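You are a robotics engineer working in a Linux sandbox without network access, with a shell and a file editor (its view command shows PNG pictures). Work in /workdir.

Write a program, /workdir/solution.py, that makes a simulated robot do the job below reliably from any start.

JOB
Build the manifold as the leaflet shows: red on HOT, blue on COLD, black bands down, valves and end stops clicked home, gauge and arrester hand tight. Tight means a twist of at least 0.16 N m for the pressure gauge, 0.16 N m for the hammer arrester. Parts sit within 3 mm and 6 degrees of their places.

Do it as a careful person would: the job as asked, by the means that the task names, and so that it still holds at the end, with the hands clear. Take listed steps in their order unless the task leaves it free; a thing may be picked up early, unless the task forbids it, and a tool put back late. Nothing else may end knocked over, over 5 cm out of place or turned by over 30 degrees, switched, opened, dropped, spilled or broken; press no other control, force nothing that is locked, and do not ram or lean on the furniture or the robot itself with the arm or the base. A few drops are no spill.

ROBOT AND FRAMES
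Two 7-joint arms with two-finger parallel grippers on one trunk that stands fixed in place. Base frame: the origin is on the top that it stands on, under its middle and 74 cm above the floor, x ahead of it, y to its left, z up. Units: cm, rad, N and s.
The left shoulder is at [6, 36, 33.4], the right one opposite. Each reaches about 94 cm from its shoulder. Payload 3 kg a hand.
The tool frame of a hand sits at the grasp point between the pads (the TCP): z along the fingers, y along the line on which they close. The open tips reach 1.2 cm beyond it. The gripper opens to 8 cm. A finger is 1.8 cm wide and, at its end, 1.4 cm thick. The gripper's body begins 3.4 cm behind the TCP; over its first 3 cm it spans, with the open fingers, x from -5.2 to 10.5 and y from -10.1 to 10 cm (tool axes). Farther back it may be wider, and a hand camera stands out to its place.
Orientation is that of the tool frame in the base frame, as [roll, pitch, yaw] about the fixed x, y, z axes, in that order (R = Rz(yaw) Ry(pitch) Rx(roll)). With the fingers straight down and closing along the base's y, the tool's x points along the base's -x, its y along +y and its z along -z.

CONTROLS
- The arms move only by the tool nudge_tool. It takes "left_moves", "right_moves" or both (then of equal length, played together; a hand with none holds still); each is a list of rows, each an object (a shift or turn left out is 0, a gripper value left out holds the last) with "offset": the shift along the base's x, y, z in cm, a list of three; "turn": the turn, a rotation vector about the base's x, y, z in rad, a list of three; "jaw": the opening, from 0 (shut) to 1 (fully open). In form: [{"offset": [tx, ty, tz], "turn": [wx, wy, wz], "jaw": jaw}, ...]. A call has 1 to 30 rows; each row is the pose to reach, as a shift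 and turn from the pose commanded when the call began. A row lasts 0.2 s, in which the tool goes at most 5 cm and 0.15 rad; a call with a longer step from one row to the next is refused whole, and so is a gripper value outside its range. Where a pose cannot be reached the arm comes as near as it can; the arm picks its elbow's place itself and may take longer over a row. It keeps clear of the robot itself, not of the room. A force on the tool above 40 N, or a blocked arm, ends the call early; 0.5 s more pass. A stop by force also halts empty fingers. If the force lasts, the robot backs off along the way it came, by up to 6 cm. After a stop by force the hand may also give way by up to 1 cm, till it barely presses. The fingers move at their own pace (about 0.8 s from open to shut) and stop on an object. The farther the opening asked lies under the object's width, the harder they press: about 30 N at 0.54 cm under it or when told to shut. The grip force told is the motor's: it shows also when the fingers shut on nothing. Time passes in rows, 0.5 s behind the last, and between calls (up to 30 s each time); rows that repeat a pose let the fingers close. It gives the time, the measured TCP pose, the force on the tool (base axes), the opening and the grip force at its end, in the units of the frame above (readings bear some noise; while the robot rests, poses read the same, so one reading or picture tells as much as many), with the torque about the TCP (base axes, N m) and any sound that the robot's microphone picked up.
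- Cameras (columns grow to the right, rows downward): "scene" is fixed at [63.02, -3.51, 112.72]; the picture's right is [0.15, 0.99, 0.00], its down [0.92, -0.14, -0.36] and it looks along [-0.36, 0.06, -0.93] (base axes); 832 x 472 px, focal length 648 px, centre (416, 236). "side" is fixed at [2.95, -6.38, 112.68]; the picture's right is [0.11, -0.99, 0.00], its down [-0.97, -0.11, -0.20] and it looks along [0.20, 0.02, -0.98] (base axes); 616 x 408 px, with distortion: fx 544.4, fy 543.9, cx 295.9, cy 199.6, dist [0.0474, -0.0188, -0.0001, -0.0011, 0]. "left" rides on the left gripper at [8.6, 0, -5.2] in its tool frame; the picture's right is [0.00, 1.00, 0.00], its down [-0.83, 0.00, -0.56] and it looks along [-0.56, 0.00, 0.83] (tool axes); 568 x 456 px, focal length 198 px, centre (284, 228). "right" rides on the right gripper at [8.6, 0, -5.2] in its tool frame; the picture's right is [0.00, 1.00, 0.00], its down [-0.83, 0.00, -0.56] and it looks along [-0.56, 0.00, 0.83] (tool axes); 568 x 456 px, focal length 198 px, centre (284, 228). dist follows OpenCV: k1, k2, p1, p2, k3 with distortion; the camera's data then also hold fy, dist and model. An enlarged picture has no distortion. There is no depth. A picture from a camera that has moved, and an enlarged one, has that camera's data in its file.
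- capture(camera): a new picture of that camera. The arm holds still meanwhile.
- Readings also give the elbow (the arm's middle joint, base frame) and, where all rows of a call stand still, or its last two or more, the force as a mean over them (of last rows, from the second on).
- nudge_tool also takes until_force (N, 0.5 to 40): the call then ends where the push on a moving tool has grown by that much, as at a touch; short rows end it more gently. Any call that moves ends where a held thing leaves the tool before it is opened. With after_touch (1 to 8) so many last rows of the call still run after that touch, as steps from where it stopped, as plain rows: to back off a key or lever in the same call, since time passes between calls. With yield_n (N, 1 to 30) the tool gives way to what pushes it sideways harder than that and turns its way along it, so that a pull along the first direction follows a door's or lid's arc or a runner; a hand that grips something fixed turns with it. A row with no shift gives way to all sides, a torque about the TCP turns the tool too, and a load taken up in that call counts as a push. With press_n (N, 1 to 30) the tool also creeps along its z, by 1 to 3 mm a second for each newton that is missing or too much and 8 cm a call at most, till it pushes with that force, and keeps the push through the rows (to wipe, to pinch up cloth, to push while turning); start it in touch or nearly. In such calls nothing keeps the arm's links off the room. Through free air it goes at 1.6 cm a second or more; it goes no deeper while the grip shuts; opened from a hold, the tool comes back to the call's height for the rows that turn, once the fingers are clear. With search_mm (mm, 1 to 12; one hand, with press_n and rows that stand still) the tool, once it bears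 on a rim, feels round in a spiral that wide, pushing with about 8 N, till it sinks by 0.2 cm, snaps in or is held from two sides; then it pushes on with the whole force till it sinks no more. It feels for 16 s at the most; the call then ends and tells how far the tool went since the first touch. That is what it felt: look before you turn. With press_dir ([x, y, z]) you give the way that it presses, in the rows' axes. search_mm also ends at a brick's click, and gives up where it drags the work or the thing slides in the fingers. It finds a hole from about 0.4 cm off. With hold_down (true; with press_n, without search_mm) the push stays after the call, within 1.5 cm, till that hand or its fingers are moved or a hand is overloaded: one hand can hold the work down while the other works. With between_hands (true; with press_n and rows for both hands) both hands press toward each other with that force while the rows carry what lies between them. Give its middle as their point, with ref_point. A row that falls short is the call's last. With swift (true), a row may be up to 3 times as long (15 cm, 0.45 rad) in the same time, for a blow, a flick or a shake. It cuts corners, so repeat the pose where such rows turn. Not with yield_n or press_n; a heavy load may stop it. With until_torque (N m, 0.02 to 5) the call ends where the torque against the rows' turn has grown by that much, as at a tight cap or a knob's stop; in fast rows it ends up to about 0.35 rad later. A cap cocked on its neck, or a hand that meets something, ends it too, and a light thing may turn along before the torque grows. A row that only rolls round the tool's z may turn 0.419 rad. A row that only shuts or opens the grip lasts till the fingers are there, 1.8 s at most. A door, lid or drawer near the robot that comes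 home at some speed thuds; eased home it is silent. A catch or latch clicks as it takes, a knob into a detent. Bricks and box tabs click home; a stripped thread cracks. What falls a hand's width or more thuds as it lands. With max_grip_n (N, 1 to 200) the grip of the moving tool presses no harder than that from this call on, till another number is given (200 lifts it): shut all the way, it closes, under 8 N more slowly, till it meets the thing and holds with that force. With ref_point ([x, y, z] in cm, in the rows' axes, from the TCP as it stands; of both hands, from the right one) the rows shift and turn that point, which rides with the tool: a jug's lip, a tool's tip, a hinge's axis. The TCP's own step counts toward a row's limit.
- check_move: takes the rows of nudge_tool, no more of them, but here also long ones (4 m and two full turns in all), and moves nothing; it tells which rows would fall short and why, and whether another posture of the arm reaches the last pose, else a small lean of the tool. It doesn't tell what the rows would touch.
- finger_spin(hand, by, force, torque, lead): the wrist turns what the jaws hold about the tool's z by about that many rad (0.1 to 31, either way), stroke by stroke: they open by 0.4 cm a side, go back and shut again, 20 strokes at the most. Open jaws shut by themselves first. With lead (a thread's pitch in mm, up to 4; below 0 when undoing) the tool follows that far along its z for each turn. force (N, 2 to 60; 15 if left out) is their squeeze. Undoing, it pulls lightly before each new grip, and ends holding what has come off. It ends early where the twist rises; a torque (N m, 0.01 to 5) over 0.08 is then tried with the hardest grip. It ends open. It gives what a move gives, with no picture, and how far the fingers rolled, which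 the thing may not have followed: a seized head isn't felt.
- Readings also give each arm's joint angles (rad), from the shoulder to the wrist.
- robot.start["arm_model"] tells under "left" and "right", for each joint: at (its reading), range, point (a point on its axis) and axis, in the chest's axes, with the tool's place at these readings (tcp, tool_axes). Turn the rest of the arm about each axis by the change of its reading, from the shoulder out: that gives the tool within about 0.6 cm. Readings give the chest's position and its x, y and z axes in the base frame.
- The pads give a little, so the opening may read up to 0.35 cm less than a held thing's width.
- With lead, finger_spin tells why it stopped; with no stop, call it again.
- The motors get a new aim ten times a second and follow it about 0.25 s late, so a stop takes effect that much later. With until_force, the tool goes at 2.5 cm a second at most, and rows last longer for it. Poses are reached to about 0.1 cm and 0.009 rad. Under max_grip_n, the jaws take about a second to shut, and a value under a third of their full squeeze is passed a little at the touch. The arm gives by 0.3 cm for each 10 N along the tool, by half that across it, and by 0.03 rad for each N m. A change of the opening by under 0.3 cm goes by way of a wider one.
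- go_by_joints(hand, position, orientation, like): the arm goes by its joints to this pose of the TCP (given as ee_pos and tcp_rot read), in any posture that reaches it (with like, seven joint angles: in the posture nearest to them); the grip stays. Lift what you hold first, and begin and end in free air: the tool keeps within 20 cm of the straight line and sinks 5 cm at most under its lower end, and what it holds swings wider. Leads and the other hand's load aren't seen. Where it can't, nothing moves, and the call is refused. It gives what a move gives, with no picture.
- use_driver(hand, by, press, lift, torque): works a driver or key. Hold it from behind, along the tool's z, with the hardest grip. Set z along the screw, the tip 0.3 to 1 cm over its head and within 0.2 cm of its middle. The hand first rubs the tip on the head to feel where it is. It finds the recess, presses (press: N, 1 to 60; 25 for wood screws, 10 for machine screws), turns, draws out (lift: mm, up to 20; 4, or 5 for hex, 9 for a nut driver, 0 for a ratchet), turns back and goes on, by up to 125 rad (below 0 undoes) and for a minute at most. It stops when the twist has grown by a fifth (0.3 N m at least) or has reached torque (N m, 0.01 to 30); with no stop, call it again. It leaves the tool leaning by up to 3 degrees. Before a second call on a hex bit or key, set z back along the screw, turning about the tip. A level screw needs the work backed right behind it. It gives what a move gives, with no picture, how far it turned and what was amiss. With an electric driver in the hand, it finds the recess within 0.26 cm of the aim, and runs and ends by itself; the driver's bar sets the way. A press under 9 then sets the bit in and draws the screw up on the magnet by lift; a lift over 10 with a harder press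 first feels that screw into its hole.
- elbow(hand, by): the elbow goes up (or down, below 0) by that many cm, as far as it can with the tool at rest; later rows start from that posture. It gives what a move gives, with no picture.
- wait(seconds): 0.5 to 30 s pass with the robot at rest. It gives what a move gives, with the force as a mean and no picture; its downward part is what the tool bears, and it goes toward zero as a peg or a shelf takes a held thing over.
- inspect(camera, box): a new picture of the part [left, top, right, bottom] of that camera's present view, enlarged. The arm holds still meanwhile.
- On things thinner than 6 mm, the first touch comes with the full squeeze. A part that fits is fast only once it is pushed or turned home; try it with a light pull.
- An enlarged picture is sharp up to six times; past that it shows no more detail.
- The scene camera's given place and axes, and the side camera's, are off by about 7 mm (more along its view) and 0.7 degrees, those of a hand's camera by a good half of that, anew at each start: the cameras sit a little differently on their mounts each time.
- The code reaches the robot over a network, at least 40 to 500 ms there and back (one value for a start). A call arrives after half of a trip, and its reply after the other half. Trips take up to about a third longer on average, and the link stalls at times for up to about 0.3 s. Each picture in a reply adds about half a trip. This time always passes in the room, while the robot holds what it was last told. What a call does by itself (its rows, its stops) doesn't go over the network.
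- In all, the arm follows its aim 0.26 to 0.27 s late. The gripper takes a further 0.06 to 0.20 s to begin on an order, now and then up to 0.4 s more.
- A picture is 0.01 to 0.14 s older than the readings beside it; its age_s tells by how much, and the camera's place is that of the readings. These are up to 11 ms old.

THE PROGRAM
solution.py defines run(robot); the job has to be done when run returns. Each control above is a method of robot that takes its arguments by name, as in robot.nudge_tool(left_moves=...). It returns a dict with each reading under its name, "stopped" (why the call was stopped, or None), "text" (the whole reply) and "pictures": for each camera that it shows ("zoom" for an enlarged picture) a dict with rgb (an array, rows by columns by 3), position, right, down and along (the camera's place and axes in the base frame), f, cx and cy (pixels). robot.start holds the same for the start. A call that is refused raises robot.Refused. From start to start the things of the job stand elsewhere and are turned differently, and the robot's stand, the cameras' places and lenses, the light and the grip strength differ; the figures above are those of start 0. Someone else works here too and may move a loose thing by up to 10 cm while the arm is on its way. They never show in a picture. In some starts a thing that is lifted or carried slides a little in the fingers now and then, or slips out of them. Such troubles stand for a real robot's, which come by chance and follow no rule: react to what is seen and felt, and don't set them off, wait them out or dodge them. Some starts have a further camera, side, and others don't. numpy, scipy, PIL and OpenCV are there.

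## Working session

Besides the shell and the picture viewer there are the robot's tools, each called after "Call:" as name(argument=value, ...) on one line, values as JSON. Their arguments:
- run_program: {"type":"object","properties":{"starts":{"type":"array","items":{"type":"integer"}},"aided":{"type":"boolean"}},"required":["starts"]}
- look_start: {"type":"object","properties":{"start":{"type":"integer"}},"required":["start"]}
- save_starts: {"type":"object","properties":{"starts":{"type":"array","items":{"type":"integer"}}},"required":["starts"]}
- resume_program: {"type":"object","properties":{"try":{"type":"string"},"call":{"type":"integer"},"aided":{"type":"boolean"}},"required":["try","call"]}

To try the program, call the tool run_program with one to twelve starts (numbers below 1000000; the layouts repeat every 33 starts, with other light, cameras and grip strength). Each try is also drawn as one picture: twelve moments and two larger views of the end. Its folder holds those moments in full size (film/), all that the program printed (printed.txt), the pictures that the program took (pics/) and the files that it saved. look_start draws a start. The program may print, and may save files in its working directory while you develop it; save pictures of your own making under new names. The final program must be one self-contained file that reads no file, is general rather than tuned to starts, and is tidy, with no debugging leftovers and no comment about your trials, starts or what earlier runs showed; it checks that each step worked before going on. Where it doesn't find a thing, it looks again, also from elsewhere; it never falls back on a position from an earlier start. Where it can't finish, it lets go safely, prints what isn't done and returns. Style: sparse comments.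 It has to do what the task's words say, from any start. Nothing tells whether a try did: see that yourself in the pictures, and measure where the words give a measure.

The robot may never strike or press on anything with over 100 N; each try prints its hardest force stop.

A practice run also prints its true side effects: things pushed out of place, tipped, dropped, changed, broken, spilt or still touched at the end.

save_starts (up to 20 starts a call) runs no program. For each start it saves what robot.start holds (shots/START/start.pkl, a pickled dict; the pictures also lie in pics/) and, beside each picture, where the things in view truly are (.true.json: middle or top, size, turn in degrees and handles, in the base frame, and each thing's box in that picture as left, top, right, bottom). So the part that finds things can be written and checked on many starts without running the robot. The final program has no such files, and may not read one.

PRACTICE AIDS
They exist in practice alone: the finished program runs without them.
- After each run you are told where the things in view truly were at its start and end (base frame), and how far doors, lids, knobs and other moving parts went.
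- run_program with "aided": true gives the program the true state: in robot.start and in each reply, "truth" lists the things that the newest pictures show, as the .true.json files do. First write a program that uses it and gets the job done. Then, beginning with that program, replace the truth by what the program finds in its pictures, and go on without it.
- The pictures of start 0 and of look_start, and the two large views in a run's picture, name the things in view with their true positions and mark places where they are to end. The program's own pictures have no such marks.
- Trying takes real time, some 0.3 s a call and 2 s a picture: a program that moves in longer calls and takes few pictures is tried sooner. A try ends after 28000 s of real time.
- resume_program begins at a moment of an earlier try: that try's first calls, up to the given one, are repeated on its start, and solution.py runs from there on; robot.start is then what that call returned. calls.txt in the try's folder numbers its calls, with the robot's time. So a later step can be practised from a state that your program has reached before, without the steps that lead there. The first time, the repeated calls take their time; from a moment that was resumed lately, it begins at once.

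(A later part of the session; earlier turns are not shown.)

View /workdir/v/a.png

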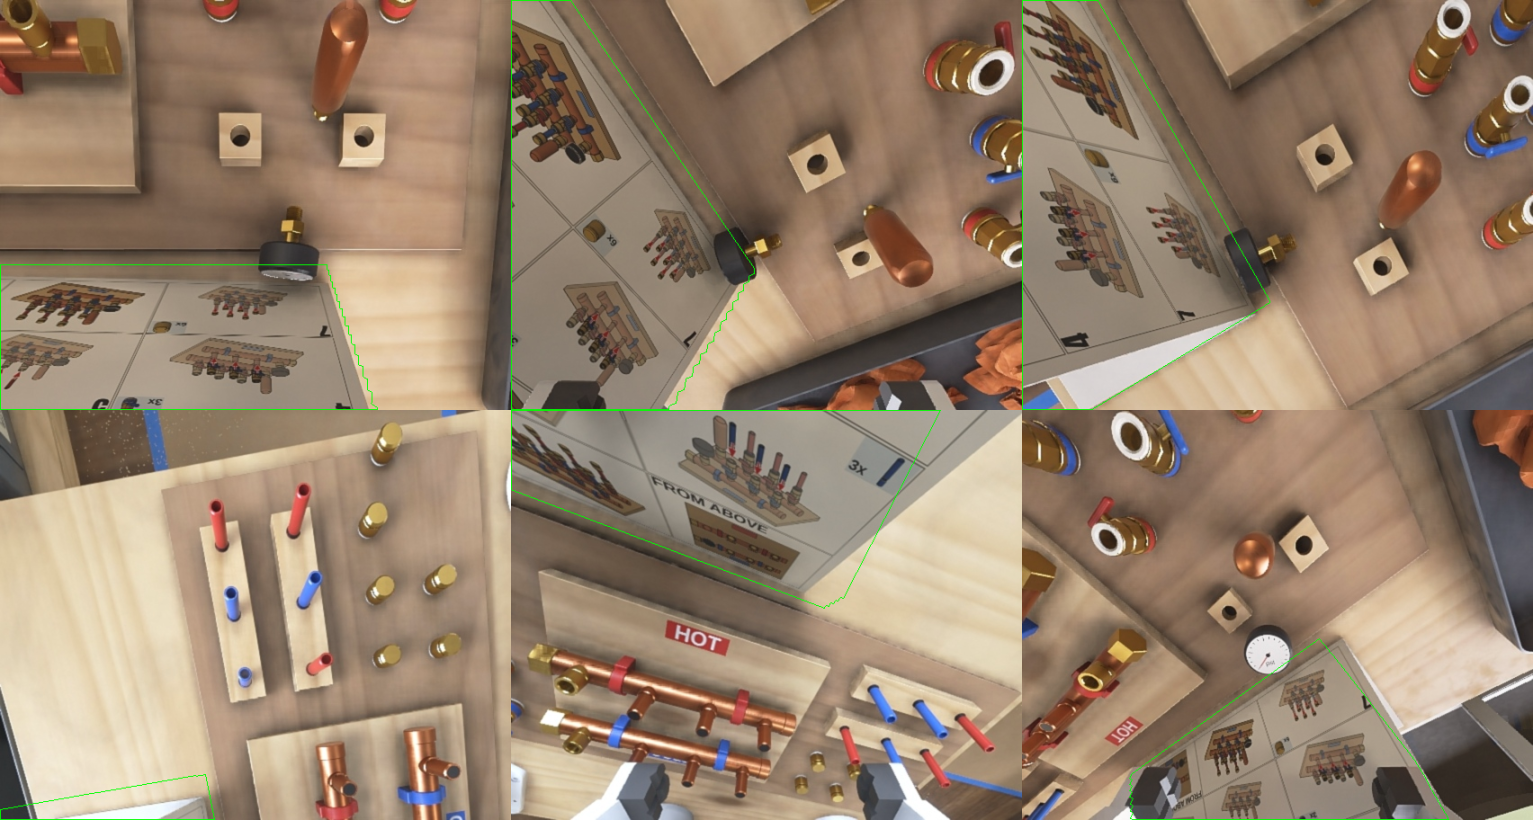

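```bash
cd /workdir && ls && wc -l src/*
```

```text
alltrue.py
dev
mk.sh
pics
runs
sh.py
shots
solution.py
src
start0
tools_sheet.py
v
   66 src/a_head.py
  127 src/b_view.py
  368 src/c_parts.py
  138 src/d_board.py
  218 src/e_arm.py
  184 src/f_plan.py
  533 src/g_job.py
 1634 total
```

```bash
cd /workdir && cat src/f_plan.py
```

```text
# ---------------------------------------------------------------- choosing grasps


@dataclass(frozen=True)
class Grip:
    """How a shape is held: the tool's height on it, the stretch fit for the pads, its width there,
    the tilt that it rights itself from, and the height of a shoulder that the pads must stay over."""
    height: float
    stretch: tuple
    width: float
    tilt: float = 0.0
    shoulder: float = -9.0


GRIPS = {GAUGE: Grip(4.5, (3.1, 5.3), 4.95), ARRESTER: Grip(8.3, (2.6, 9.2), 2.75), VALVE: Grip(5.4, (4.2, 5.75), 2.36, 0.08, 4.15),
         RISER: Grip(6.7, (0.1, 7.7), 1.25), STOP: Grip(1.75, (0.3, 2.3), 2.25, 0.33)}
YAWS, LEANS = np.arange(72) * np.pi / 36, np.arange(-7, 8) * 0.15
DIRECT, STAND_UP, SHIFT = range(3)
STANDOFF, SPARE, FIRM = 8.0, 1.3, 0.65


@dataclass(eq=False)
class Grasp:
    cost: float
    arm: Arm
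    part: Part
    p: np.ndarray
    R: np.ndarray
    opening: float


def sweep_costs(arm, bench, p, R, widths):
    """Infinite where the hand cannot go in along its fingers to these poses, and dearer where it is a close thing."""
    cost, points = arm.strain(p, R), hand_points(*widths)
    for back in (0, 0.7, 1.5, 3, 5, STANDOFF, 12):
        free = np.isfinite(cost)
        there = (p - back * R[:, :, 2])[free], R[free]
        cost[free] += np.where(np.minimum(bench.room(points, *there), arm.wrist_room(bench, *there)) > 0.12, 0, np.inf)
    free = np.isfinite(cost)
    margin = arm.margin(points, p[free], R[free])
    cost[free] += 1.5 * ramp(-bench.room(points, p[free], R[free], wide=True), -0.6, 1.0)
    cost[free] += np.where(margin > -0.4, 8 * ramp(-margin, -0.3, 0.4), np.inf)
    return cost


def viewpoints(arm, target, bench, eyes, count):
    """Tool poses that look down on the target, each from as new a side as can be; eyes gathers the camera's places."""
    x, y, z, yaw, lean = every(np.arange(-16, 17, 4), np.arange(-16, 17, 4), [24, 28], YAWS[::4], [0, 0.45])
    p, R = target * [1, 1, 0] + np.stack([x, y, z], -1), tool(yaw, lean)
    eye = p + R @ LENS_PLACE
    sight = np.einsum("ni,nij->nj", unit(target - eye), R @ LENS_AXES)
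    cost = 4 * arm.strain(p, R) + 9 * ramp(-p[:, 0], -20, -10) + 8 * np.hypot(sight[:, 0], sight[:, 1] + 0.3) + 0.1 * np.linalg.norm(target - eye, axis=1)
    points, order = hand_points(8.0)[::3], np.argsort(cost)[:500]
    p, R, eye, cost = p[order], R[order], eye[order], cost[order]
    cost[(np.minimum(bench.room(points, p, R, wide=True), arm.margin(points, p, R)) < 2) | (arm.wrist_room(bench, p, R) < 2)] = np.inf
    for _ in range(count):
        crowding = sum(np.exp(-((eye - other) ** 2).sum(1) / 200) for other in eyes)
        k = np.argmin(cost + 5 * crowding + 0.15 * np.linalg.norm(rotvec(R @ arm.R.T), axis=1))
        if np.isfinite(cost[k]):
            eyes.append(eye[k])
            yield p[k], R[k]


def upright_lean(axis):
    """The tool's lean at which a part with this axis (in the tool's frame) stands upright."""
    return np.arctan2(axis[..., 0], -axis[..., 2])


def seat_costs(arm, goal, bench):
    """What it costs to put a part in its place, by the tool's lean and its yaw from the goal's x axis."""
    lean, yaw = every(LEANS, YAWS)
    grip, R = GRIPS[goal.shape], tool(yaw + bearing(goal.R[:, 0]), lean)
    cost = sweep_costs(arm, bench, np.tile(goal.at(grip.height), (len(R), 1)), R, [grip.width + SPARE])
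    cost += np.where(lean > 0, 2, 5) * np.abs(lean) + 4 * (goal.shape in THREADED) * (lean != 0)
    return ndi.maximum_filter1d(cost.reshape(len(LEANS), -1), 3, mode="wrap")


def pad_contact(grip, foot, axis):
    """How long a stretch of the part lies between the pads, from its foot and axis in the tool's frame."""
    ends = (np.array([[-0.8, -0.7], [0.8, 1.1]]) - foot[..., None, ::2]) / (axis[..., None, ::2] + 1e-9)
    return np.minimum(ends.max(-2).min(-1), grip.stretch[1]) - np.maximum(ends.min(-2).max(-1), grip.stretch[0])


def hand_choices(arm, part, plain):
    """Yaws and leans of the tool, shifts of the part from the middle of the pads, and heights on it that are worth a try."""
    axis, out = part.R[:, 2], (part.p - arm.shoulder) * [1, 1, 0]
    height = GRIPS[part.shape].height
    if abs(axis[2]) < 0.9:
        leans = np.arange(-12, 22) / 20
        if plain:
            return every(bearing(axis) + [0, np.pi], leans, [0, -0.3, -0.6], 0, [0, 0.35], height)
        heights = [height, height - 1.5, height - 3] if part.shape in (RISER, ARRESTER) else height
        return every(bearing(axis) + np.add.outer([0, np.pi], [0, -0.2, 0.2]), leans, np.arange(-3, 3) / 4, [0, -0.6, 0.6, -1.2, 1.2, -2.2, 2.2],
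                     [0, 0.35, 0.7, 1.0], heights)
    if axis[2] < 0:
        height = 3.9 if part.shape is GAUGE else 0.8
    if plain:
        return every(YAWS, LEANS[4:], 0, 0, [0, 0.35], height)
    if np.linalg.norm(out) < 14:
        return every(bearing(out) + np.arange(-7, 8) / 8, np.arange(17, 27) / 25, np.arange(-4, 3) / 4, np.arange(-4, 5) * 0.55, np.arange(6) / 4, height)
    return every(YAWS, LEANS[4:], [0, -0.5, 0.5], [0, -1.2, 1.2, -2.2, 2.2], [0, 0.35, 0.7], height)


def grasps(arm, part, bench, seating, plain=True, worst=SHIFT):
    """The arm's grasps of a part, roughly the cheapest first."""
    grip, axis = GRIPS[part.shape], part.R[:, 2]
    if not np.isfinite(arm.strain(part.p + UP * 10, tool(YAWS[::6]))).any() and arm.side * part.p[1] < 0:
        return
    yaw, lean, x, y, z, height = hand_choices(arm, part, plain)
    R, centre = tool(yaw, lean), np.stack([x, y, z], -1)
    held_axis = axis @ R
    if axis[2] > -0.9:
        height = np.maximum(height, grip.shoulder + 1.2 * np.abs(held_axis[:, 2]) + 0.9 * np.abs(held_axis[:, 0]))
    height = height[:, None]
    p = part.p + axis * height - np.einsum("nij,nj->ni", R, centre)
    opening = grip.width + SPARE + 2 * np.abs(y)
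    contact = pad_contact(grip, centre - held_axis * height, held_axis)
    low, high, r = part.shape.stack[:, :3].T
    rear = (z[:, None] + held_axis[:, 2:] * (np.r_[low, high] - height) - np.sqrt(1.0001 - held_axis[:, 2:] ** 2) * np.r_[r, r]).min(1)

    upright = upright_lean(held_axis)
    row = np.rint((upright + 0.045 * np.sign(upright) - LEANS[0]) / 0.15).astype(int)
    handle = bearing(np.einsum("nij,nj->ni", tool(0 * yaw, upright), part.R[:, 0] @ R))
    padded = np.pad(seating, ((1, 1), (0, 0)), constant_values=np.inf)
    row, column = (row + 1).clip(0, len(padded) - 1), np.rint(-handle / YAWS[1]).astype(int) % len(YAWS)
    seat_cost = padded[row, column] if part.shape is VALVE else padded.min(1)[row]

    standing = upright - np.clip(upright, -grip.tilt, grip.tilt)
    corners = np.array([[0.9, 1.2], [-0.9, 1.2], [10.8, -3.4], [-5.3, -3.4]])
    depth = (np.cos(standing)[:, None] * corners[:, 1] - np.sin(standing)[:, None] * corners[:, 0]).max(1)
    stands = (np.abs(standing) < 1.0) & ((p - part.p) @ axis > depth + 0.2)
    kind = np.where(np.isfinite(seat_cost) & (contact > FIRM + 0.1), DIRECT, np.where(stands, STAND_UP, SHIFT))
    cost = np.where(kind == DIRECT, seat_cost, 8 * kind + 2 * np.abs(standing)) + np.abs(lean)
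    cost += 3 * np.abs(y) + np.abs(x) + 1.5 * z + 4 * ramp(-contact, -1.4, -0.3) + 15 * np.abs(held_axis[:, 1])

    order = np.flatnonzero((kind <= worst) & (contact > 0.35) & (rear > -3.2) & (opening <= 8.1) & np.isfinite(arm.strain(p, R)))
    corners = np.concatenate(hand_boxes(grip.width))
    order = order[(bench.room(corners, p[order], R[order]) > 0.12) & (arm.margin(corners, p[order], R[order]) > -0.4)]
    order = order[np.argsort(cost[order] + arm.strain(p[order], R[order]) + 8 * ramp(-arm.margin(corners, p[order], R[order]), -0.3, 0.4))]
    for start in range(0, len(order), 300):
        batch = order[start:start + 300]
        for wide in np.unique(opening[batch]):
            some = batch[opening[batch] == wide]
            cost[some] += sweep_costs(arm, bench, p[some], R[some], np.arange(wide, grip.width - 0.1, -SPARE))
        for k in batch[np.argsort(cost[batch])]:
            if np.isfinite(cost[k]):
                yield Grasp(cost[k], arm, part, p[k], R[k], opening[k])


def resting_places(arm, bench, board):
    """Tool poses that set the held part down in the open, upright if it can be, and how the part then rests."""
    held, grip = arm.held, GRIPS[arm.held.shape]
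    openness = sum(ndi.distance_transform_edt(np.isclose(bench.bare, level), bench.CELL) for level in (0, MAT_TOP))
    to_things = ndi.distance_transform_edt(bench.bare < 2, bench.CELL)
    spots = board.at(plane(TABLE[0] + 4, TABLE[-1] - 3, 2.0, 0.0).reshape(-1, 3))
    spots = spots[np.linalg.norm((spots - arm.shoulder)[:, :2], axis=1) > 17]
    spots[:, 2] = bench.height(bench.bare, spots)
    standing = upright_lean(held.R[:, 2])
    for goal in (0.0, np.copysign(np.pi / 2, standing)):
        free = spots[bench.height(openness, spots) > np.hypot(held.shape.radius, held.shape.length / 2 * bool(goal)) + 0.8]
        slack = max(grip.tilt, 0.3 * bool(goal))
        leans = np.unique([standing - goal - np.clip(standing - goal, -s, s) for s in np.linspace(0, slack, 4)])
        leans = leans[np.abs(leans) < 1.1]
        if not len(leans):
            continue
        k, yaw, lean = every(np.arange(len(free)), YAWS[::3], leans)
        R = tool(yaw, lean) @ swing(held.R[:, 2], unit(held.R[:, 2] * [1, 0, 1]))
        p = free[k] - R @ (held.middle if goal else held.p)
        p[:, 2] = free[k, 2] - (R[:len(leans), 2] @ np.concatenate(held.hulls()).T).min(1)[np.arange(len(k)) % len(leans)]
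        cost = (3 * np.abs(standing - goal - lean) + 0.02 * np.linalg.norm(p - arm.p, axis=1) - free[k, 2]
                - 0.3 * np.minimum(bench.height(to_things, free[k]), 10) - 0.3 * np.minimum(bench.height(openness, free[k]), 5))
        order = np.flatnonzero(np.isfinite(arm.strain(p, R)) & (bench.room(np.concatenate(hand_boxes(grip.width)), p, R) > 0.12))
        order = order[np.argsort(cost[order] + arm.strain(p[order], R[order]))]
        order = order[np.sort(np.unique(8 * k[order] + yaw[order] // (np.pi / 4), return_index=True)[1])]
        for batch in np.array_split(order, len(order) // 200 + 1):
            cost[batch] += sweep_costs(arm, bench, p[batch], R[batch], [grip.width, grip.width + SPARE])
            for n in batch[np.argsort(cost[batch])][:12]:
                if np.isfinite(cost[n]):
                    part = held.carried(p[n], R[n])
                    axis = unit(part.R[:, 2] * [1, 1, 0]) if goal else UP
                    foot = free[k[n]] + (UP * held.shape.radius - axis * held.shape.length / 2) * bool(goal)
                    yield p[n], R[n], replace(part, p=foot, R=swing(part.R[:, 2], axis) @ part.R)
```

```bash
cd /workdir && cat src/g_job.py | head -290
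```

```text
# ---------------------------------------------------------------- the job

# The height of each part's foot when it is home, and how deep it has then gone in.
HOME = {GAUGE: (7.1, 1.1), ARRESTER: (7.1, 1.1), VALVE: (7.68, 2.2), RISER: (11.85, 1.83), STOP: (17.85, 1.8)}
PUSH = {VALVE: 32, RISER: 8, STOP: 22}
TWIST, HOVER = 0.27, 2.0
ZONES = [(-22, -18), (-8, -30), (10, -26), (17, -3), (13, 32), (-6, 33)]


@dataclass(eq=False)
class Seat:
    """A place in the manifold, and the part that sits there."""
    name: str
    goal: Part
    below: "Seat" = None
    part: Part = None
    fast: bool = False

    def takes(self, part):
        return part.shape is self.goal.shape and part.colour == self.goal.colour

    def aim(self):
        """The goal, moved over the mouth of the part below as that really stands."""
        if not self.below:
            return self.goal
        return self.goal.shifted((self.below.part.top - self.goal.p) * [1, 1, 0])

    def error(self):
        """How far the part is off its place sideways or turned; 1 is the most that is allowed."""
        offset = self.part.top - self.goal.top if self.below else self.part.middle - self.goal.middle
        return max(np.hypot(*offset[:2]) / 0.3, np.linalg.norm(rotvec(self.part.R @ self.goal.R.T)) / np.radians(6))


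def leaflet_steps(board):
    """The seats in the leaflet's order. The valves' handles point away from the HOT side."""
    def seat(shape, x, y, colour=None, below=None):
        goal = Part(shape, board.at([x, y, HOME[shape][0]]), turn(UP * (board.yaw + np.pi)), colour)
        number = "" if shape in THREADED else f" {round(2 - y / 7)}"
        return Seat(f"{shape.name}{number} on {'HOT' if x == HOT else 'COLD'}", goal, below)

    outlets = [(x, y, colour) for x, colour in ((HOT, RED), (COLD, BLUE)) for y in STUBS[2::-1, 1]]
    valves = [seat(VALVE, *outlet) for outlet in outlets]
    risers = [seat(RISER, *outlet, valve) for outlet, valve in zip(outlets, valves)]
    stops = [seat(STOP, x, y, None, riser) for (x, y, _), riser in zip(outlets, risers)]
    return [[seat(GAUGE, COLD, PORT_Y), seat(ARRESTER, HOT, PORT_Y)], valves[:3], valves[3:], risers[:3], risers[3:], stops]


class Job:
    def __init__(self, robot):
        self.robot, self.arms = robot, [Arm(robot, "left"), Arm(robot, "right")]
        self.arm, self.board, self.ground = self.arms[0], None, None
        self.fixed, self.barred = [box([-20, -76, 0], [100, 76, 25])], None
        self.steps, self.loose, self.eyes, self.tried, self.doubt = [], [], [], [], None

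    @property
    def seats(self):
        return [seat for step in self.steps for seat in step]

    def things(self, without=()):
        return [part for part in self.loose + [seat.part for seat in self.seats if seat.part] if part not in without]

    def bench(self, without=(), extra=()):
        return Bench(TRUNK + self.fixed + all_hulls(self.things(without) + list(extra)))

    def seat_bench(self, seat):
        return self.bench([other.part for other in self.seats if np.linalg.norm((other.goal.p - seat.goal.p)[:2]) < 1])

    def occluders(self, part):
        near = [other for other in self.things([part]) + self.board.fittings() if np.linalg.norm((other.middle - part.middle)[:2]) < 20]
        return all_hulls([other for other in near if other.shape is not STUB or other.p[2] + STUB.length > part.middle[2] + 1], 0.1)

    # -------- getting about

    def park(self, arm):
        if np.linalg.norm(arm.p - arm.rest) > 3:
            arm.follow(arm.route(arm.rest, tool(0.0), self.bench()))
        if arm.contorted:
            arm.unwind()

    def use(self, arm):
        self.arm = arm
        self.park(self.arms[arm is self.arms[0]])
        if arm.contorted:
            self.park(arm)

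    def go(self, p, R, opening=None):
        self.arm.follow(self.arm.route(p, R, self.bench()), opening)

    def can_reach(self, p, R, back):
        """Whether the arm can go to this pose by way of a point that far behind it."""
        return self.arm.can_follow(self.arm.route(p + back, R, self.bench()) + [(p, R)])

    def let_go(self, opening=None):
        arm = self.arm
        arm.held = None
        arm.jaws(opening or arm.width + SPARE)
        arm.move(arm.p - STANDOFF * arm.R[:, 2], pace=2.0)

    # -------- looking

    def look_at(self, target, half, count):
        """Views from several sides, by the hand in use unless the place is on the other one's side."""
        self.use(self.arm if -self.arm.side * target[1] < 12 else self.arms[self.arm is self.arms[0]])
        views = []
        for p, R in viewpoints(self.arm, target, self.bench(), self.eyes, count + 2):
            if self.can_reach(p, R, 0):
                self.go(p, R, 8.0)
                views.append(self.arm.look(target, half))
            if len(views) == count:
                break
        self.eyes = self.eyes[-16:]
        return views

    def find_jig(self):
        """Finds the board, calibrates both cameras on it, and returns the views taken."""
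        for arm in self.arms:
            self.park(arm)
        for arm, x in product(self.arms, (36, 48)):
            self.use(arm)
            self.go(np.array([x, 0.0, 32]), tool(-0.3 * arm.side), 8.0)
            views = [arm.look()]
            arm.camera.wood = np.median(chroma(views[0].rgb[60:260, 140:420]).reshape(-1, 2), 0)
            board = find_board(views[0])
            if board:
                self.fixed = [box([-20, -76, 0], [100, 76, 12]), board.at(box([22, -60, 0], [60, 60, 25]))]
                views += self.stub_views(arm, board) + self.stub_views(self.arms[arm is self.arms[0]], board)
                if calibrate(views[1:], board):
                    views[0].settle()
                    self.board, self.steps = board, leaflet_steps(board)
                    return views
        raise Stuck("the board was not found")

    def stub_views(self, arm, board):
        self.use(arm)
        views = []
        for roll, aside, z, lean in ((0.8, 6, 22, 0), (2.1, -6, 21, 0), (-0.3, 0, 16, 0), (-0.8, 0, 20, 0.5), (-2.1, 6, 22, 0)):
            yaw = bearing(board.p - arm.shoulder) + arm.side * (roll - np.pi / 4)
            self.go(board.p + (1.5 + 8 * lean) * heading(yaw) + aside * heading(yaw + np.pi / 2) + UP * z, tool(yaw, lean), 8.0)
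            views.append(arm.look())
        return views

    def survey(self, views=()):
        """Looks over the whole table for the leaflet and the loose parts."""
        board, views = self.board, list(views)
        for zone in sorted((board.at([*zone, 3]) for zone in ZONES), key=lambda zone: -self.arm.side * zone[1]):
            views += self.look_at(zone, 19, 2)
        if not self.ground:
            furniture = find_leaflet(views, board) + [board.at(hull) for hull in TRAY]
            woodwork = [board.at(hull) for hull in (MAT, *WOODWORK)]
            self.fixed = furniture + woodwork + all_hulls(board.fittings())
            self.ground, self.barred = Bench(woodwork), Bench(furniture + TRUNK)
        self.search(views, board.p, 60)

    def search(self, views, centre, radius):
        """Finds anew the loose parts within that far of the centre."""
        self.loose = [part for part in self.loose if np.linalg.norm((part.middle - centre)[:2]) > radius]
        search = Search(views, self.board.hulls() + all_hulls(self.things(), 0.2), self.ground)
        table = self.board.at(TABLE + np.sign(TABLE) * [8, 3, 0])
        seeds = search.seeds(np.maximum(centre - radius - 3, table.min(0)), np.minimum(centre + radius + 3, table.max(0)))
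        seeds = [seed for seed in seeds if np.linalg.norm((seed - centre)[:2]) < radius + 3 and self.barred.height(self.barred.bare, seed) < 3.5
                 and all(np.linalg.norm((seed - arm.shoulder)[:2]) > 8.5 for arm in self.arms)]
        for part in search.parts(seeds, {seat.goal.shape for seat in self.seats if not seat.part}):
            points = np.concatenate(part.hulls())
            rests = (points[:, 2] - self.ground.height(self.ground.tight, points)).min() < 1.0
            if rests and all(np.linalg.norm(part.middle - other.middle) > 1.5 for other in self.things()):
                self.loose.append(grounded(part))

    def missing(self):
        empty = [seat for seat in self.seats if not seat.part]
        return [seat for seat in empty if sum(seat.takes(part) for part in self.loose) < sum(seat.takes(other.goal) for other in empty)]

    def look_again(self, seat):
        """Backs away from the place where something went wrong and finds out how things stand there."""
        place, self.doubt = self.doubt, None
        self.let_go(min(self.arm.width + 2.5, 8))
        if np.linalg.norm((place - seat.goal.p)[:2]) < 4:
            self.inspect([seat])
        if not seat.part:
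            place = np.r_[place[:2], 2]
            self.search(self.look_at(place, 15, 3), place, 14)
            if self.missing():
                self.survey()

    def confirm(self, part, views):
        """The part's pose from close by."""
        give = (0.5, 0.5, 0.03, 0.015, 0.015, 0.015) if part.standing else (0.5, 0.5, 0.2, 0.1, 0.1, 0.2)
        fit = refine(part, views, self.occluders(part), self.ground, give, reach=0.5)
        if fit.match < 0.45 or np.linalg.norm(fit.middle - part.middle) > 0.6:
            raise Setback(f"the {part.shape.name} is not where it was", part.middle)
        return true_handle(fit, views, self.occluders(part), self.ground)

    def check_hold(self):
        """Measures how the part sits in the fingers, since it may have slid."""
        arm = self.arm
        part = arm.held.carried(arm.p, arm.R)
        view, others = arm.look(part.middle - UP * 0.3, part.shape.length / 2 + 1.5), self.occluders(part)
        slide = arm.R @ (-arm.R[2] * [1, 0, 1])
        fits = [refine(part.shifted(slide * down), [view], others, self.ground, (0.15, 0.03, 0.4, 0.005, 0.05, 0.005), arm.R, 0.5) for down in (0, 0.6, 1.2)]
        fit = max(fits, key=lambda fit: fit.match - 0.05 * np.linalg.norm(fit.p - part.p))
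        if fit.match > 0.4:
            arm.held = true_handle(fit, [view], others, self.ground).within(arm.p, arm.R)
        return fit.match > 0.4

    def track(self, views, pairs=()):
        """Follows the board, which slides easily, by its bare stubs and by pairs of expected and seen points."""
        arm, pairs = self.arm, list(pairs)
        stubs = [seat.goal.at(STUB_TOP - seat.goal.p[2]) for seat in self.seats if seat.goal.shape is VALVE and not seat.part]
        hulls = all_hulls(self.things() + ([arm.held.carried(arm.p, arm.R)] if arm.held else []), 0.5)
        for view in views:
            hidden = view.cover([hull for hull in hulls if hull[:, 2].max() > STUB_TOP]).view(np.uint8)
            found = [(stub, stub_centre(view, stub, 0.8)) for stub in stubs if not sample(hidden, view.project(stub))]
            pairs += [(stub, view.onto(uv, STUB_TOP)) for stub, uv in found if uv is not None]
        if not pairs:
            return
        expected, seen = np.array(pairs).transpose(1, 0, 2) - self.board.p

        def misfit(x):
            return np.r_[np.ravel((expected @ turn(UP * x[2]).T - seen)[:, :2] + x[:2]), 0.2 * x[:2], 4 * x[2]]

        x = least_squares(misfit, np.r_[np.median(seen - expected, 0)[:2], 0], loss="soft_l1", f_scale=0.04).x
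        R = turn(UP * x[2])
        p = self.board.p + np.r_[x[:2], 0] - R @ self.board.p
        for seat in self.seats:
            seat.goal, seat.part = seat.goal.carried(p, R), seat.part and seat.part.carried(p, R)

    def inspect(self, seats):
        """Measures what sits in these seats."""
        middle = np.mean([seat.goal.middle for seat in seats], 0)
        views = self.look_at(middle, 4 + max(np.linalg.norm(seat.goal.p - middle) for seat in seats), 3)
        self.track(views)
        fits = {}
        for seat in seats:
            aim, others = seat.aim(), self.occluders(seat.part or seat.aim())
            fit = replace(aim, match=0.0)
            for shift in (*np.outer([0, 0.7, 1.4], UP), *0.7 * heading(YAWS[::12]), *1.4 * heading(YAWS[::8])):
                if fit.match < 0.7:
                    other = refine(aim.shifted(shift), views, others, self.ground, (0.2, 0.2, 0.5, 0.05, 0.05, 0.01))
                    fit = max(fit, other, key=lambda fit: fit.match - 0.08 * np.linalg.norm(fit.p - aim.p))
            fits[seat] = true_handle(dress(fit, views), views, others, self.ground) if fit.match > 0.4 else None
        valves = [(seat.goal.at(1.5), fit.at(1.5)) for seat, fit in fits.items() if fit and seat.fast and fit.shape is VALVE]
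        if len(valves) > 2:
            self.track([], valves)
        for seat, fit in fits.items():
            seat.part, seat.fast = fit, seat.fast and fit is not None and (fit.p - seat.goal.p)[2] < 0.35

    # -------- handling

    def seatings(self, seat):
        bench = self.seat_bench(seat)
        return {arm: seat_costs(arm, seat.goal, bench) for arm in self.arms}

    def options(self, parts, seatings, benches):
        """Grasps of these parts by either arm, the cheapest first; awkward ones only once the plain ones are used up."""
        def ranked(part, arm, plain):
            failed = [grasp for grasp in self.tried if np.linalg.norm(grasp.part.middle - part.middle) < 1.0]
            for grasp in grasps(arm, part, benches[part], seatings[arm], plain):
                if not any(other.arm is arm and np.linalg.norm(other.p - grasp.p) < 0.5 and np.linalg.norm(other.R - grasp.R) < 0.2 for other in failed):
                    yield replace(grasp, cost=grasp.cost + min(len(failed), 3) + 0.3 * (arm is not self.arm))

        def both(plain):
            return [ranked(part, arm, plain) for part in parts for arm in self.arms]

        for grasp in merge(*both(True), key=lambda grasp: grasp.cost):
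            if grasp.cost > 7:
                break
            yield grasp
        yield from merge(*both(True), *both(False), key=lambda grasp: grasp.cost)

    def choose(self, parts, seat):
        for grasp in islice(self.options(parts, self.seatings(seat), {part: self.bench([part]) for part in parts}), 40):
            self.use(grasp.arm)
            if abs(self.arm.width - grasp.opening) > 0.4:
                self.arm.jaws(grasp.opening)
            if self.can_reach(grasp.p, grasp.R, -STANDOFF * grasp.R[:, 2]):
                return grasp
            self.tried.append(grasp)
        return None

    def take_hold(self, grasp):
        """Looks, goes in along the fingers, looks once more and grips."""
        arm, part, grip = grasp.arm, grasp.part, GRIPS[grasp.part.shape]
        hold, half = part.within(grasp.p, grasp.R), part.shape.length / 2 + 1.5
        self.tried.append(grasp)
        self.go(grasp.p - STANDOFF * grasp.R[:, 2], grasp.R, grasp.opening)
        views = [arm.look(part.middle, half)]
        p, R = self.confirm(part, views).tool_for(hold)
        arm.move(p - 0.8 * STANDOFF * R[:, 2], R, rest=1)
        if arm.move(p, R, pace=0.5, rest=2, until_force=4):
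            arm.home_in(p, R, 0.1)
        if np.linalg.norm(arm.p - p) > 0.7:
```

```bash
cd /workdir && cat src/g_job.py | tail -n +291
```

```text
            raise Setback(f"the hand did not get to the {part.shape.name}", part.middle)
        views.append(arm.look(part.middle, half))
        hold = self.confirm(part, views).within(arm.p, arm.R)
        arm.jaws(0)
        if not -0.5 < arm.width - grip.width < 0.7:
            raise Setback(f"the fingers missed the {part.shape.name}", part.middle)
        arm.held = replace(hold, p=hold.p * [1, 0, 1], R=swing(hold.R[:, 2], unit(hold.R[:, 2] * [1, 0, 1])) @ hold.R)
        self.tried.remove(grasp)

    def pick(self, grasp):
        self.take_hold(grasp)
        self.loose.remove(grasp.part)
        self.arm.move(self.arm.outside(self.arm.p + UP * 3, 15), pace=1.0, rest=1)

    def unload(self, zero):
        for _ in range(8):
            load = self.arm.force - zero
            if np.linalg.norm(load) < 1.2:
                break
            self.arm.move(self.arm.p + np.clip(load * [0.015, 0.015, 0.025], -0.4, 0.4), rest=2)

    def set_down(self, seat):
        """Puts the held part where it can be taken better."""
        arm, seatings = self.arm, self.seatings(seat)
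        later = self.bench(extra=[other.goal for other in self.seats[:self.seats.index(seat)]])
        places = []
        for p, R, part in islice(resting_places(arm, self.bench(), self.board), 80):
            cost = min((grasp.cost for hand in self.arms for grasp in islice(grasps(hand, part, later, seatings[hand]), 1)), default=40)
            places.append((cost + 0.05 * len(places), p, R, part))
            if len(places) >= 6 and min(place[0] for place in places) < 5:
                break
        for _, p, R, part in sorted(places, key=lambda place: place[0])[:10]:
            if self.can_reach(p, R, UP * HOVER):
                aim = arm.held.carried(p, R)
                self.go(p + UP * HOVER, R)
                self.check_hold()
                p, R = aim.tool_for(arm.held)
                arm.home_in(p + UP * 0.8, R, 0.1)
                zero = arm.force
                arm.move(p - UP * 0.6, R, pace=0.15, rest=2, until_force=2.5)
                self.unload(zero)
                self.loose.append(part)
                return self.let_go()
        raise Stuck(f"there is no place to put the {arm.held.shape.name} down")

    def start_in(self, seat):
        """Carries the held part to its seat and starts it there; tells whether this hold allowed that."""
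        arm, shape, aim = self.arm, seat.goal.shape, seat.aim()
        grip, depth = GRIPS[shape], HOME[shape][1]
        spins = turn(np.outer([0.0] if shape is VALVE else YAWS, UP))
        R = spins @ aim.R @ arm.held.R.T
        cost = ndi.maximum_filter1d(sweep_costs(arm, self.seat_bench(seat), aim.p - R @ arm.held.p, R, [grip.width + SPARE]), 3, mode="wrap")
        cost[abs(upright_lean(arm.held.R[:, 2])) > 1.1 or pad_contact(grip, arm.held.p, arm.held.R[:, 2]) < FIRM] = np.inf

        def pose(spin, rise=0.0):
            return replace(seat.aim(), R=spin @ seat.goal.R).shifted(UP * rise).tool_for(arm.held)

        spin = next((spins[k] for k in np.argsort(cost)[:24:3] if np.isfinite(cost[k]) and self.can_reach(*pose(spins[k]), UP * (depth + HOVER))), None)
        if spin is None:
            return False
        self.go(*pose(spin, depth + HOVER))
        if not seat.below:
            self.track([arm.look()])
        if not self.check_hold():
            return False
        p, R = pose(spin)
        arm.home_in(p + UP * (depth + 0.4), R)
        arm.zero, arm.heard = arm.force, ""
        arm.move(p + UP * (depth - 0.7), R, pace=0.15, rest=2, until_force=3)
        if (arm.p - p)[2] > depth - 0.25:
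            arm.move(rest=10, press_n=9, search_mm=3.5, press_dir=[0, 0, -1])
        if (arm.p - p)[2] > depth - 0.25:
            arm.move(p + UP * (depth + HOVER), R, pace=1.0)
            return False
        return True

    def press_home(self, seat):
        """Pushes in short steps, giving way to the side so that nothing jams or ends up crooked."""
        arm, shape = self.arm, seat.goal.shape

        def left():
            return arm.held.carried(arm.p, arm.R).p[2] - seat.goal.p[2]

        for _ in range(30):
            load = arm.force - arm.zero
            if seat.fast or "snap" in arm.heard or load[2] > PUSH[shape] or left() < -1.2:
                break
            arm.move(arm.p + np.clip(0.015 * load, -0.1, 0.1) * [1, 1, 0] - UP * 0.2, rest=2)
        seat.fast = seat.fast or "snap" in arm.heard or left() < 0.2
        self.unload(arm.zero)
        seat.part = seat.aim()
        self.let_go()

    def screw_home(self, seat):
        arm, hold = self.arm, self.arm.held
        seat.part, opening = hold.carried(arm.p, arm.R), arm.width + SPARE
        if np.abs(hold.R[0, 2]) < 0.04 and abs(hold.at(GRIPS[hold.shape].height)[0]) < 0.15:
            arm.held, middle = None, arm.R
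            for _ in range(9):
                arm.read(self.robot.finger_spin(hand=arm.name, by=2 * np.pi, lead=1.4, torque=TWIST))
                if "no room" in arm.stopped:
                    arm.move(R=middle)
                elif arm.stopped and self.is_tight():
                    seat.part, seat.fast = seat.goal, True
                    break
        else:
            self.unload(arm.zero)
        self.let_go(opening)

    def is_tight(self):
        """Whether the part holds against a steady twist."""
        arm = self.arm
        arm.jaws(0)
        twists = []
        while len(twists) < 20 and np.mean(([0, 0] + twists)[-2:]) < TWIST - 0.02:
            step = 0.004 if twists and twists[-1] > 0.12 else 0.008
            arm.move(R=turn(-UP * step * (not twists or twists[-1] < TWIST)) @ arm.R, rest=2)
            twists.append(abs(arm.moment[2]))
        arm.jaws(arm.width + SPARE)
        return len(twists) < 20

    def grip_in_seat(self, seat):
        """Takes hold of a part that is in its seat but not yet right, and sets it straight."""
        arm, part, aim = self.arm, seat.part, seat.goal if seat.fast else seat.aim()
        grip, bench = GRIPS[part.shape], self.seat_bench(seat)
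        if part.shape is not VALVE:
            part.R = frame(part.R[:, 2], aim.R[:, 0])
        R = tool(*every(YAWS, 0.0 if part.shape in THREADED else LEANS[5:12]))
        now = R if part.shape in THREADED else part.R @ aim.R.T @ R
        p = np.tile(part.at(grip.height + 0.2 * (part.shape is VALVE)), (len(R), 1))
        cost = sum(sweep_costs(arm, bench, p, axes, [grip.width + SPARE]) for axes in (R, now)) + 3 * np.abs(R[:, 2, 0])
        for k in np.argsort(cost)[:60:3]:
            if np.isfinite(cost[k]) and self.can_reach(p[k], now[k], -STANDOFF * now[k, :, 2]):
                break
        else:
            self.use(self.arms[arm is self.arms[0]])
            raise Setback(f"the {arm.name} hand cannot get at the {seat.name}")
        self.take_hold(Grasp(cost[k], arm, part, p[k], now[k], grip.width + SPARE))
        arm.zero, arm.heard = np.zeros(3), ""
        arm.move(*aim.shifted(aim.R[:, 2] * (part.p - aim.p)[2]).tool_for(arm.held), pace=0.1, rest=2, until_force=10)

    # -------- the leaflet

    def put_right(self, seat):
        if self.arm.held:
            self.set_down(seat)
        if self.doubt is not None:
            self.look_again(seat)

    def fit(self, seat):
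        surveys = 0
        for _ in range(12):
            try:
                self.put_right(seat)
                if seat.part:
                    self.grip_in_seat(seat)
                else:
                    grasp = self.choose([part for part in self.loose if seat.takes(part)], seat)
                    if not grasp:
                        surveys += 1
                        if surveys > 2:
                            raise Stuck(f"no {seat.goal.shape.name} is in sight and in reach")
                        self.tried.clear()
                        self.survey()
                        continue
                    self.pick(grasp)
                    if not self.start_in(seat):
                        continue
                (self.screw_home if seat.goal.shape in THREADED else self.press_home)(seat)
                if seat.fast:
                    return
                self.inspect([seat])
            except Setback as setback:
                print(f"{seat.name}: {setback}")
                self.doubt = setback.place
        raise Stuck(f"the {seat.name} would not go home")

    def bring_out(self):
        """Moves into the open, while there is still room, any end stop that the finished columns would shut in."""
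        seat = self.steps[-1][0]
        columns = [other.goal for step in self.steps[:-1] for other in step]
        seatings, done = self.seatings(seat), []
        for _ in range(16):
            try:
                self.put_right(seat)
                stops = [part for part in self.loose if seat.takes(part)]
                part = next((part for part in stops if part not in done), None)
                if not part:
                    return
                done.append(part)
                later = self.bench([other for other in self.loose if other is part or other not in stops], columns)
                cost = min((grasp.cost for grasp in islice(self.options([part], seatings, {part: later}), 1)), default=99)
                grasp = self.choose([part], seat) if cost > 8 else None
                if grasp and grasp.cost < cost - 1:
                    self.pick(grasp)
            except Setback as setback:
                print(f"end stop: {setback}")
                self.doubt = setback.place

    def build(self):
        self.survey(self.find_jig())
        if self.missing():
            self.survey()
        self.bring_out()
        for step in self.steps:
            todo = step
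            for limit in (0.8, 0.9, 1.0, np.inf, np.inf):
                for seat in todo:
                    self.fit(seat)
                self.inspect(step)
                todo = [seat for seat in step if not seat.fast or seat.error() > limit]
                if not todo:
                    break
            else:
                raise Stuck(f"the {todo[0].name} does not stay in its place")

    def finish(self):
        """Puts down whatever is still held and takes the hands away."""
        if self.arm.held:
            try:
                self.set_down(self.steps[-1][0])
            except (Setback, Stuck) as trouble:
                print(trouble)
        for arm in self.arms:
            self.park(arm)


def grounded(part):
    """The part, put on the table, the mat or the woodwork if it stands that close to one."""
    lowest = min(part.p[2], part.top[2])
    gap = min((level - lowest for level in (0, MAT_TOP, 2.8)), key=abs)
    return part.shifted(UP * gap) if part.standing and abs(gap) < 0.45 else part


def run(robot):
    job = Job(robot)
    for stage in (job.build, job.finish):
        try:
            stage()
        except (Setback, Stuck, robot.Refused) as trouble:
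            print(f"Stopped: {trouble}")
    undone = [seat.name for seat in job.seats if not seat.fast or seat.error() > 1] if job.steps else ["the whole manifold"]
    print(f"Not done: {', '.join(undone)}" if undone else "The manifold is built.")
```

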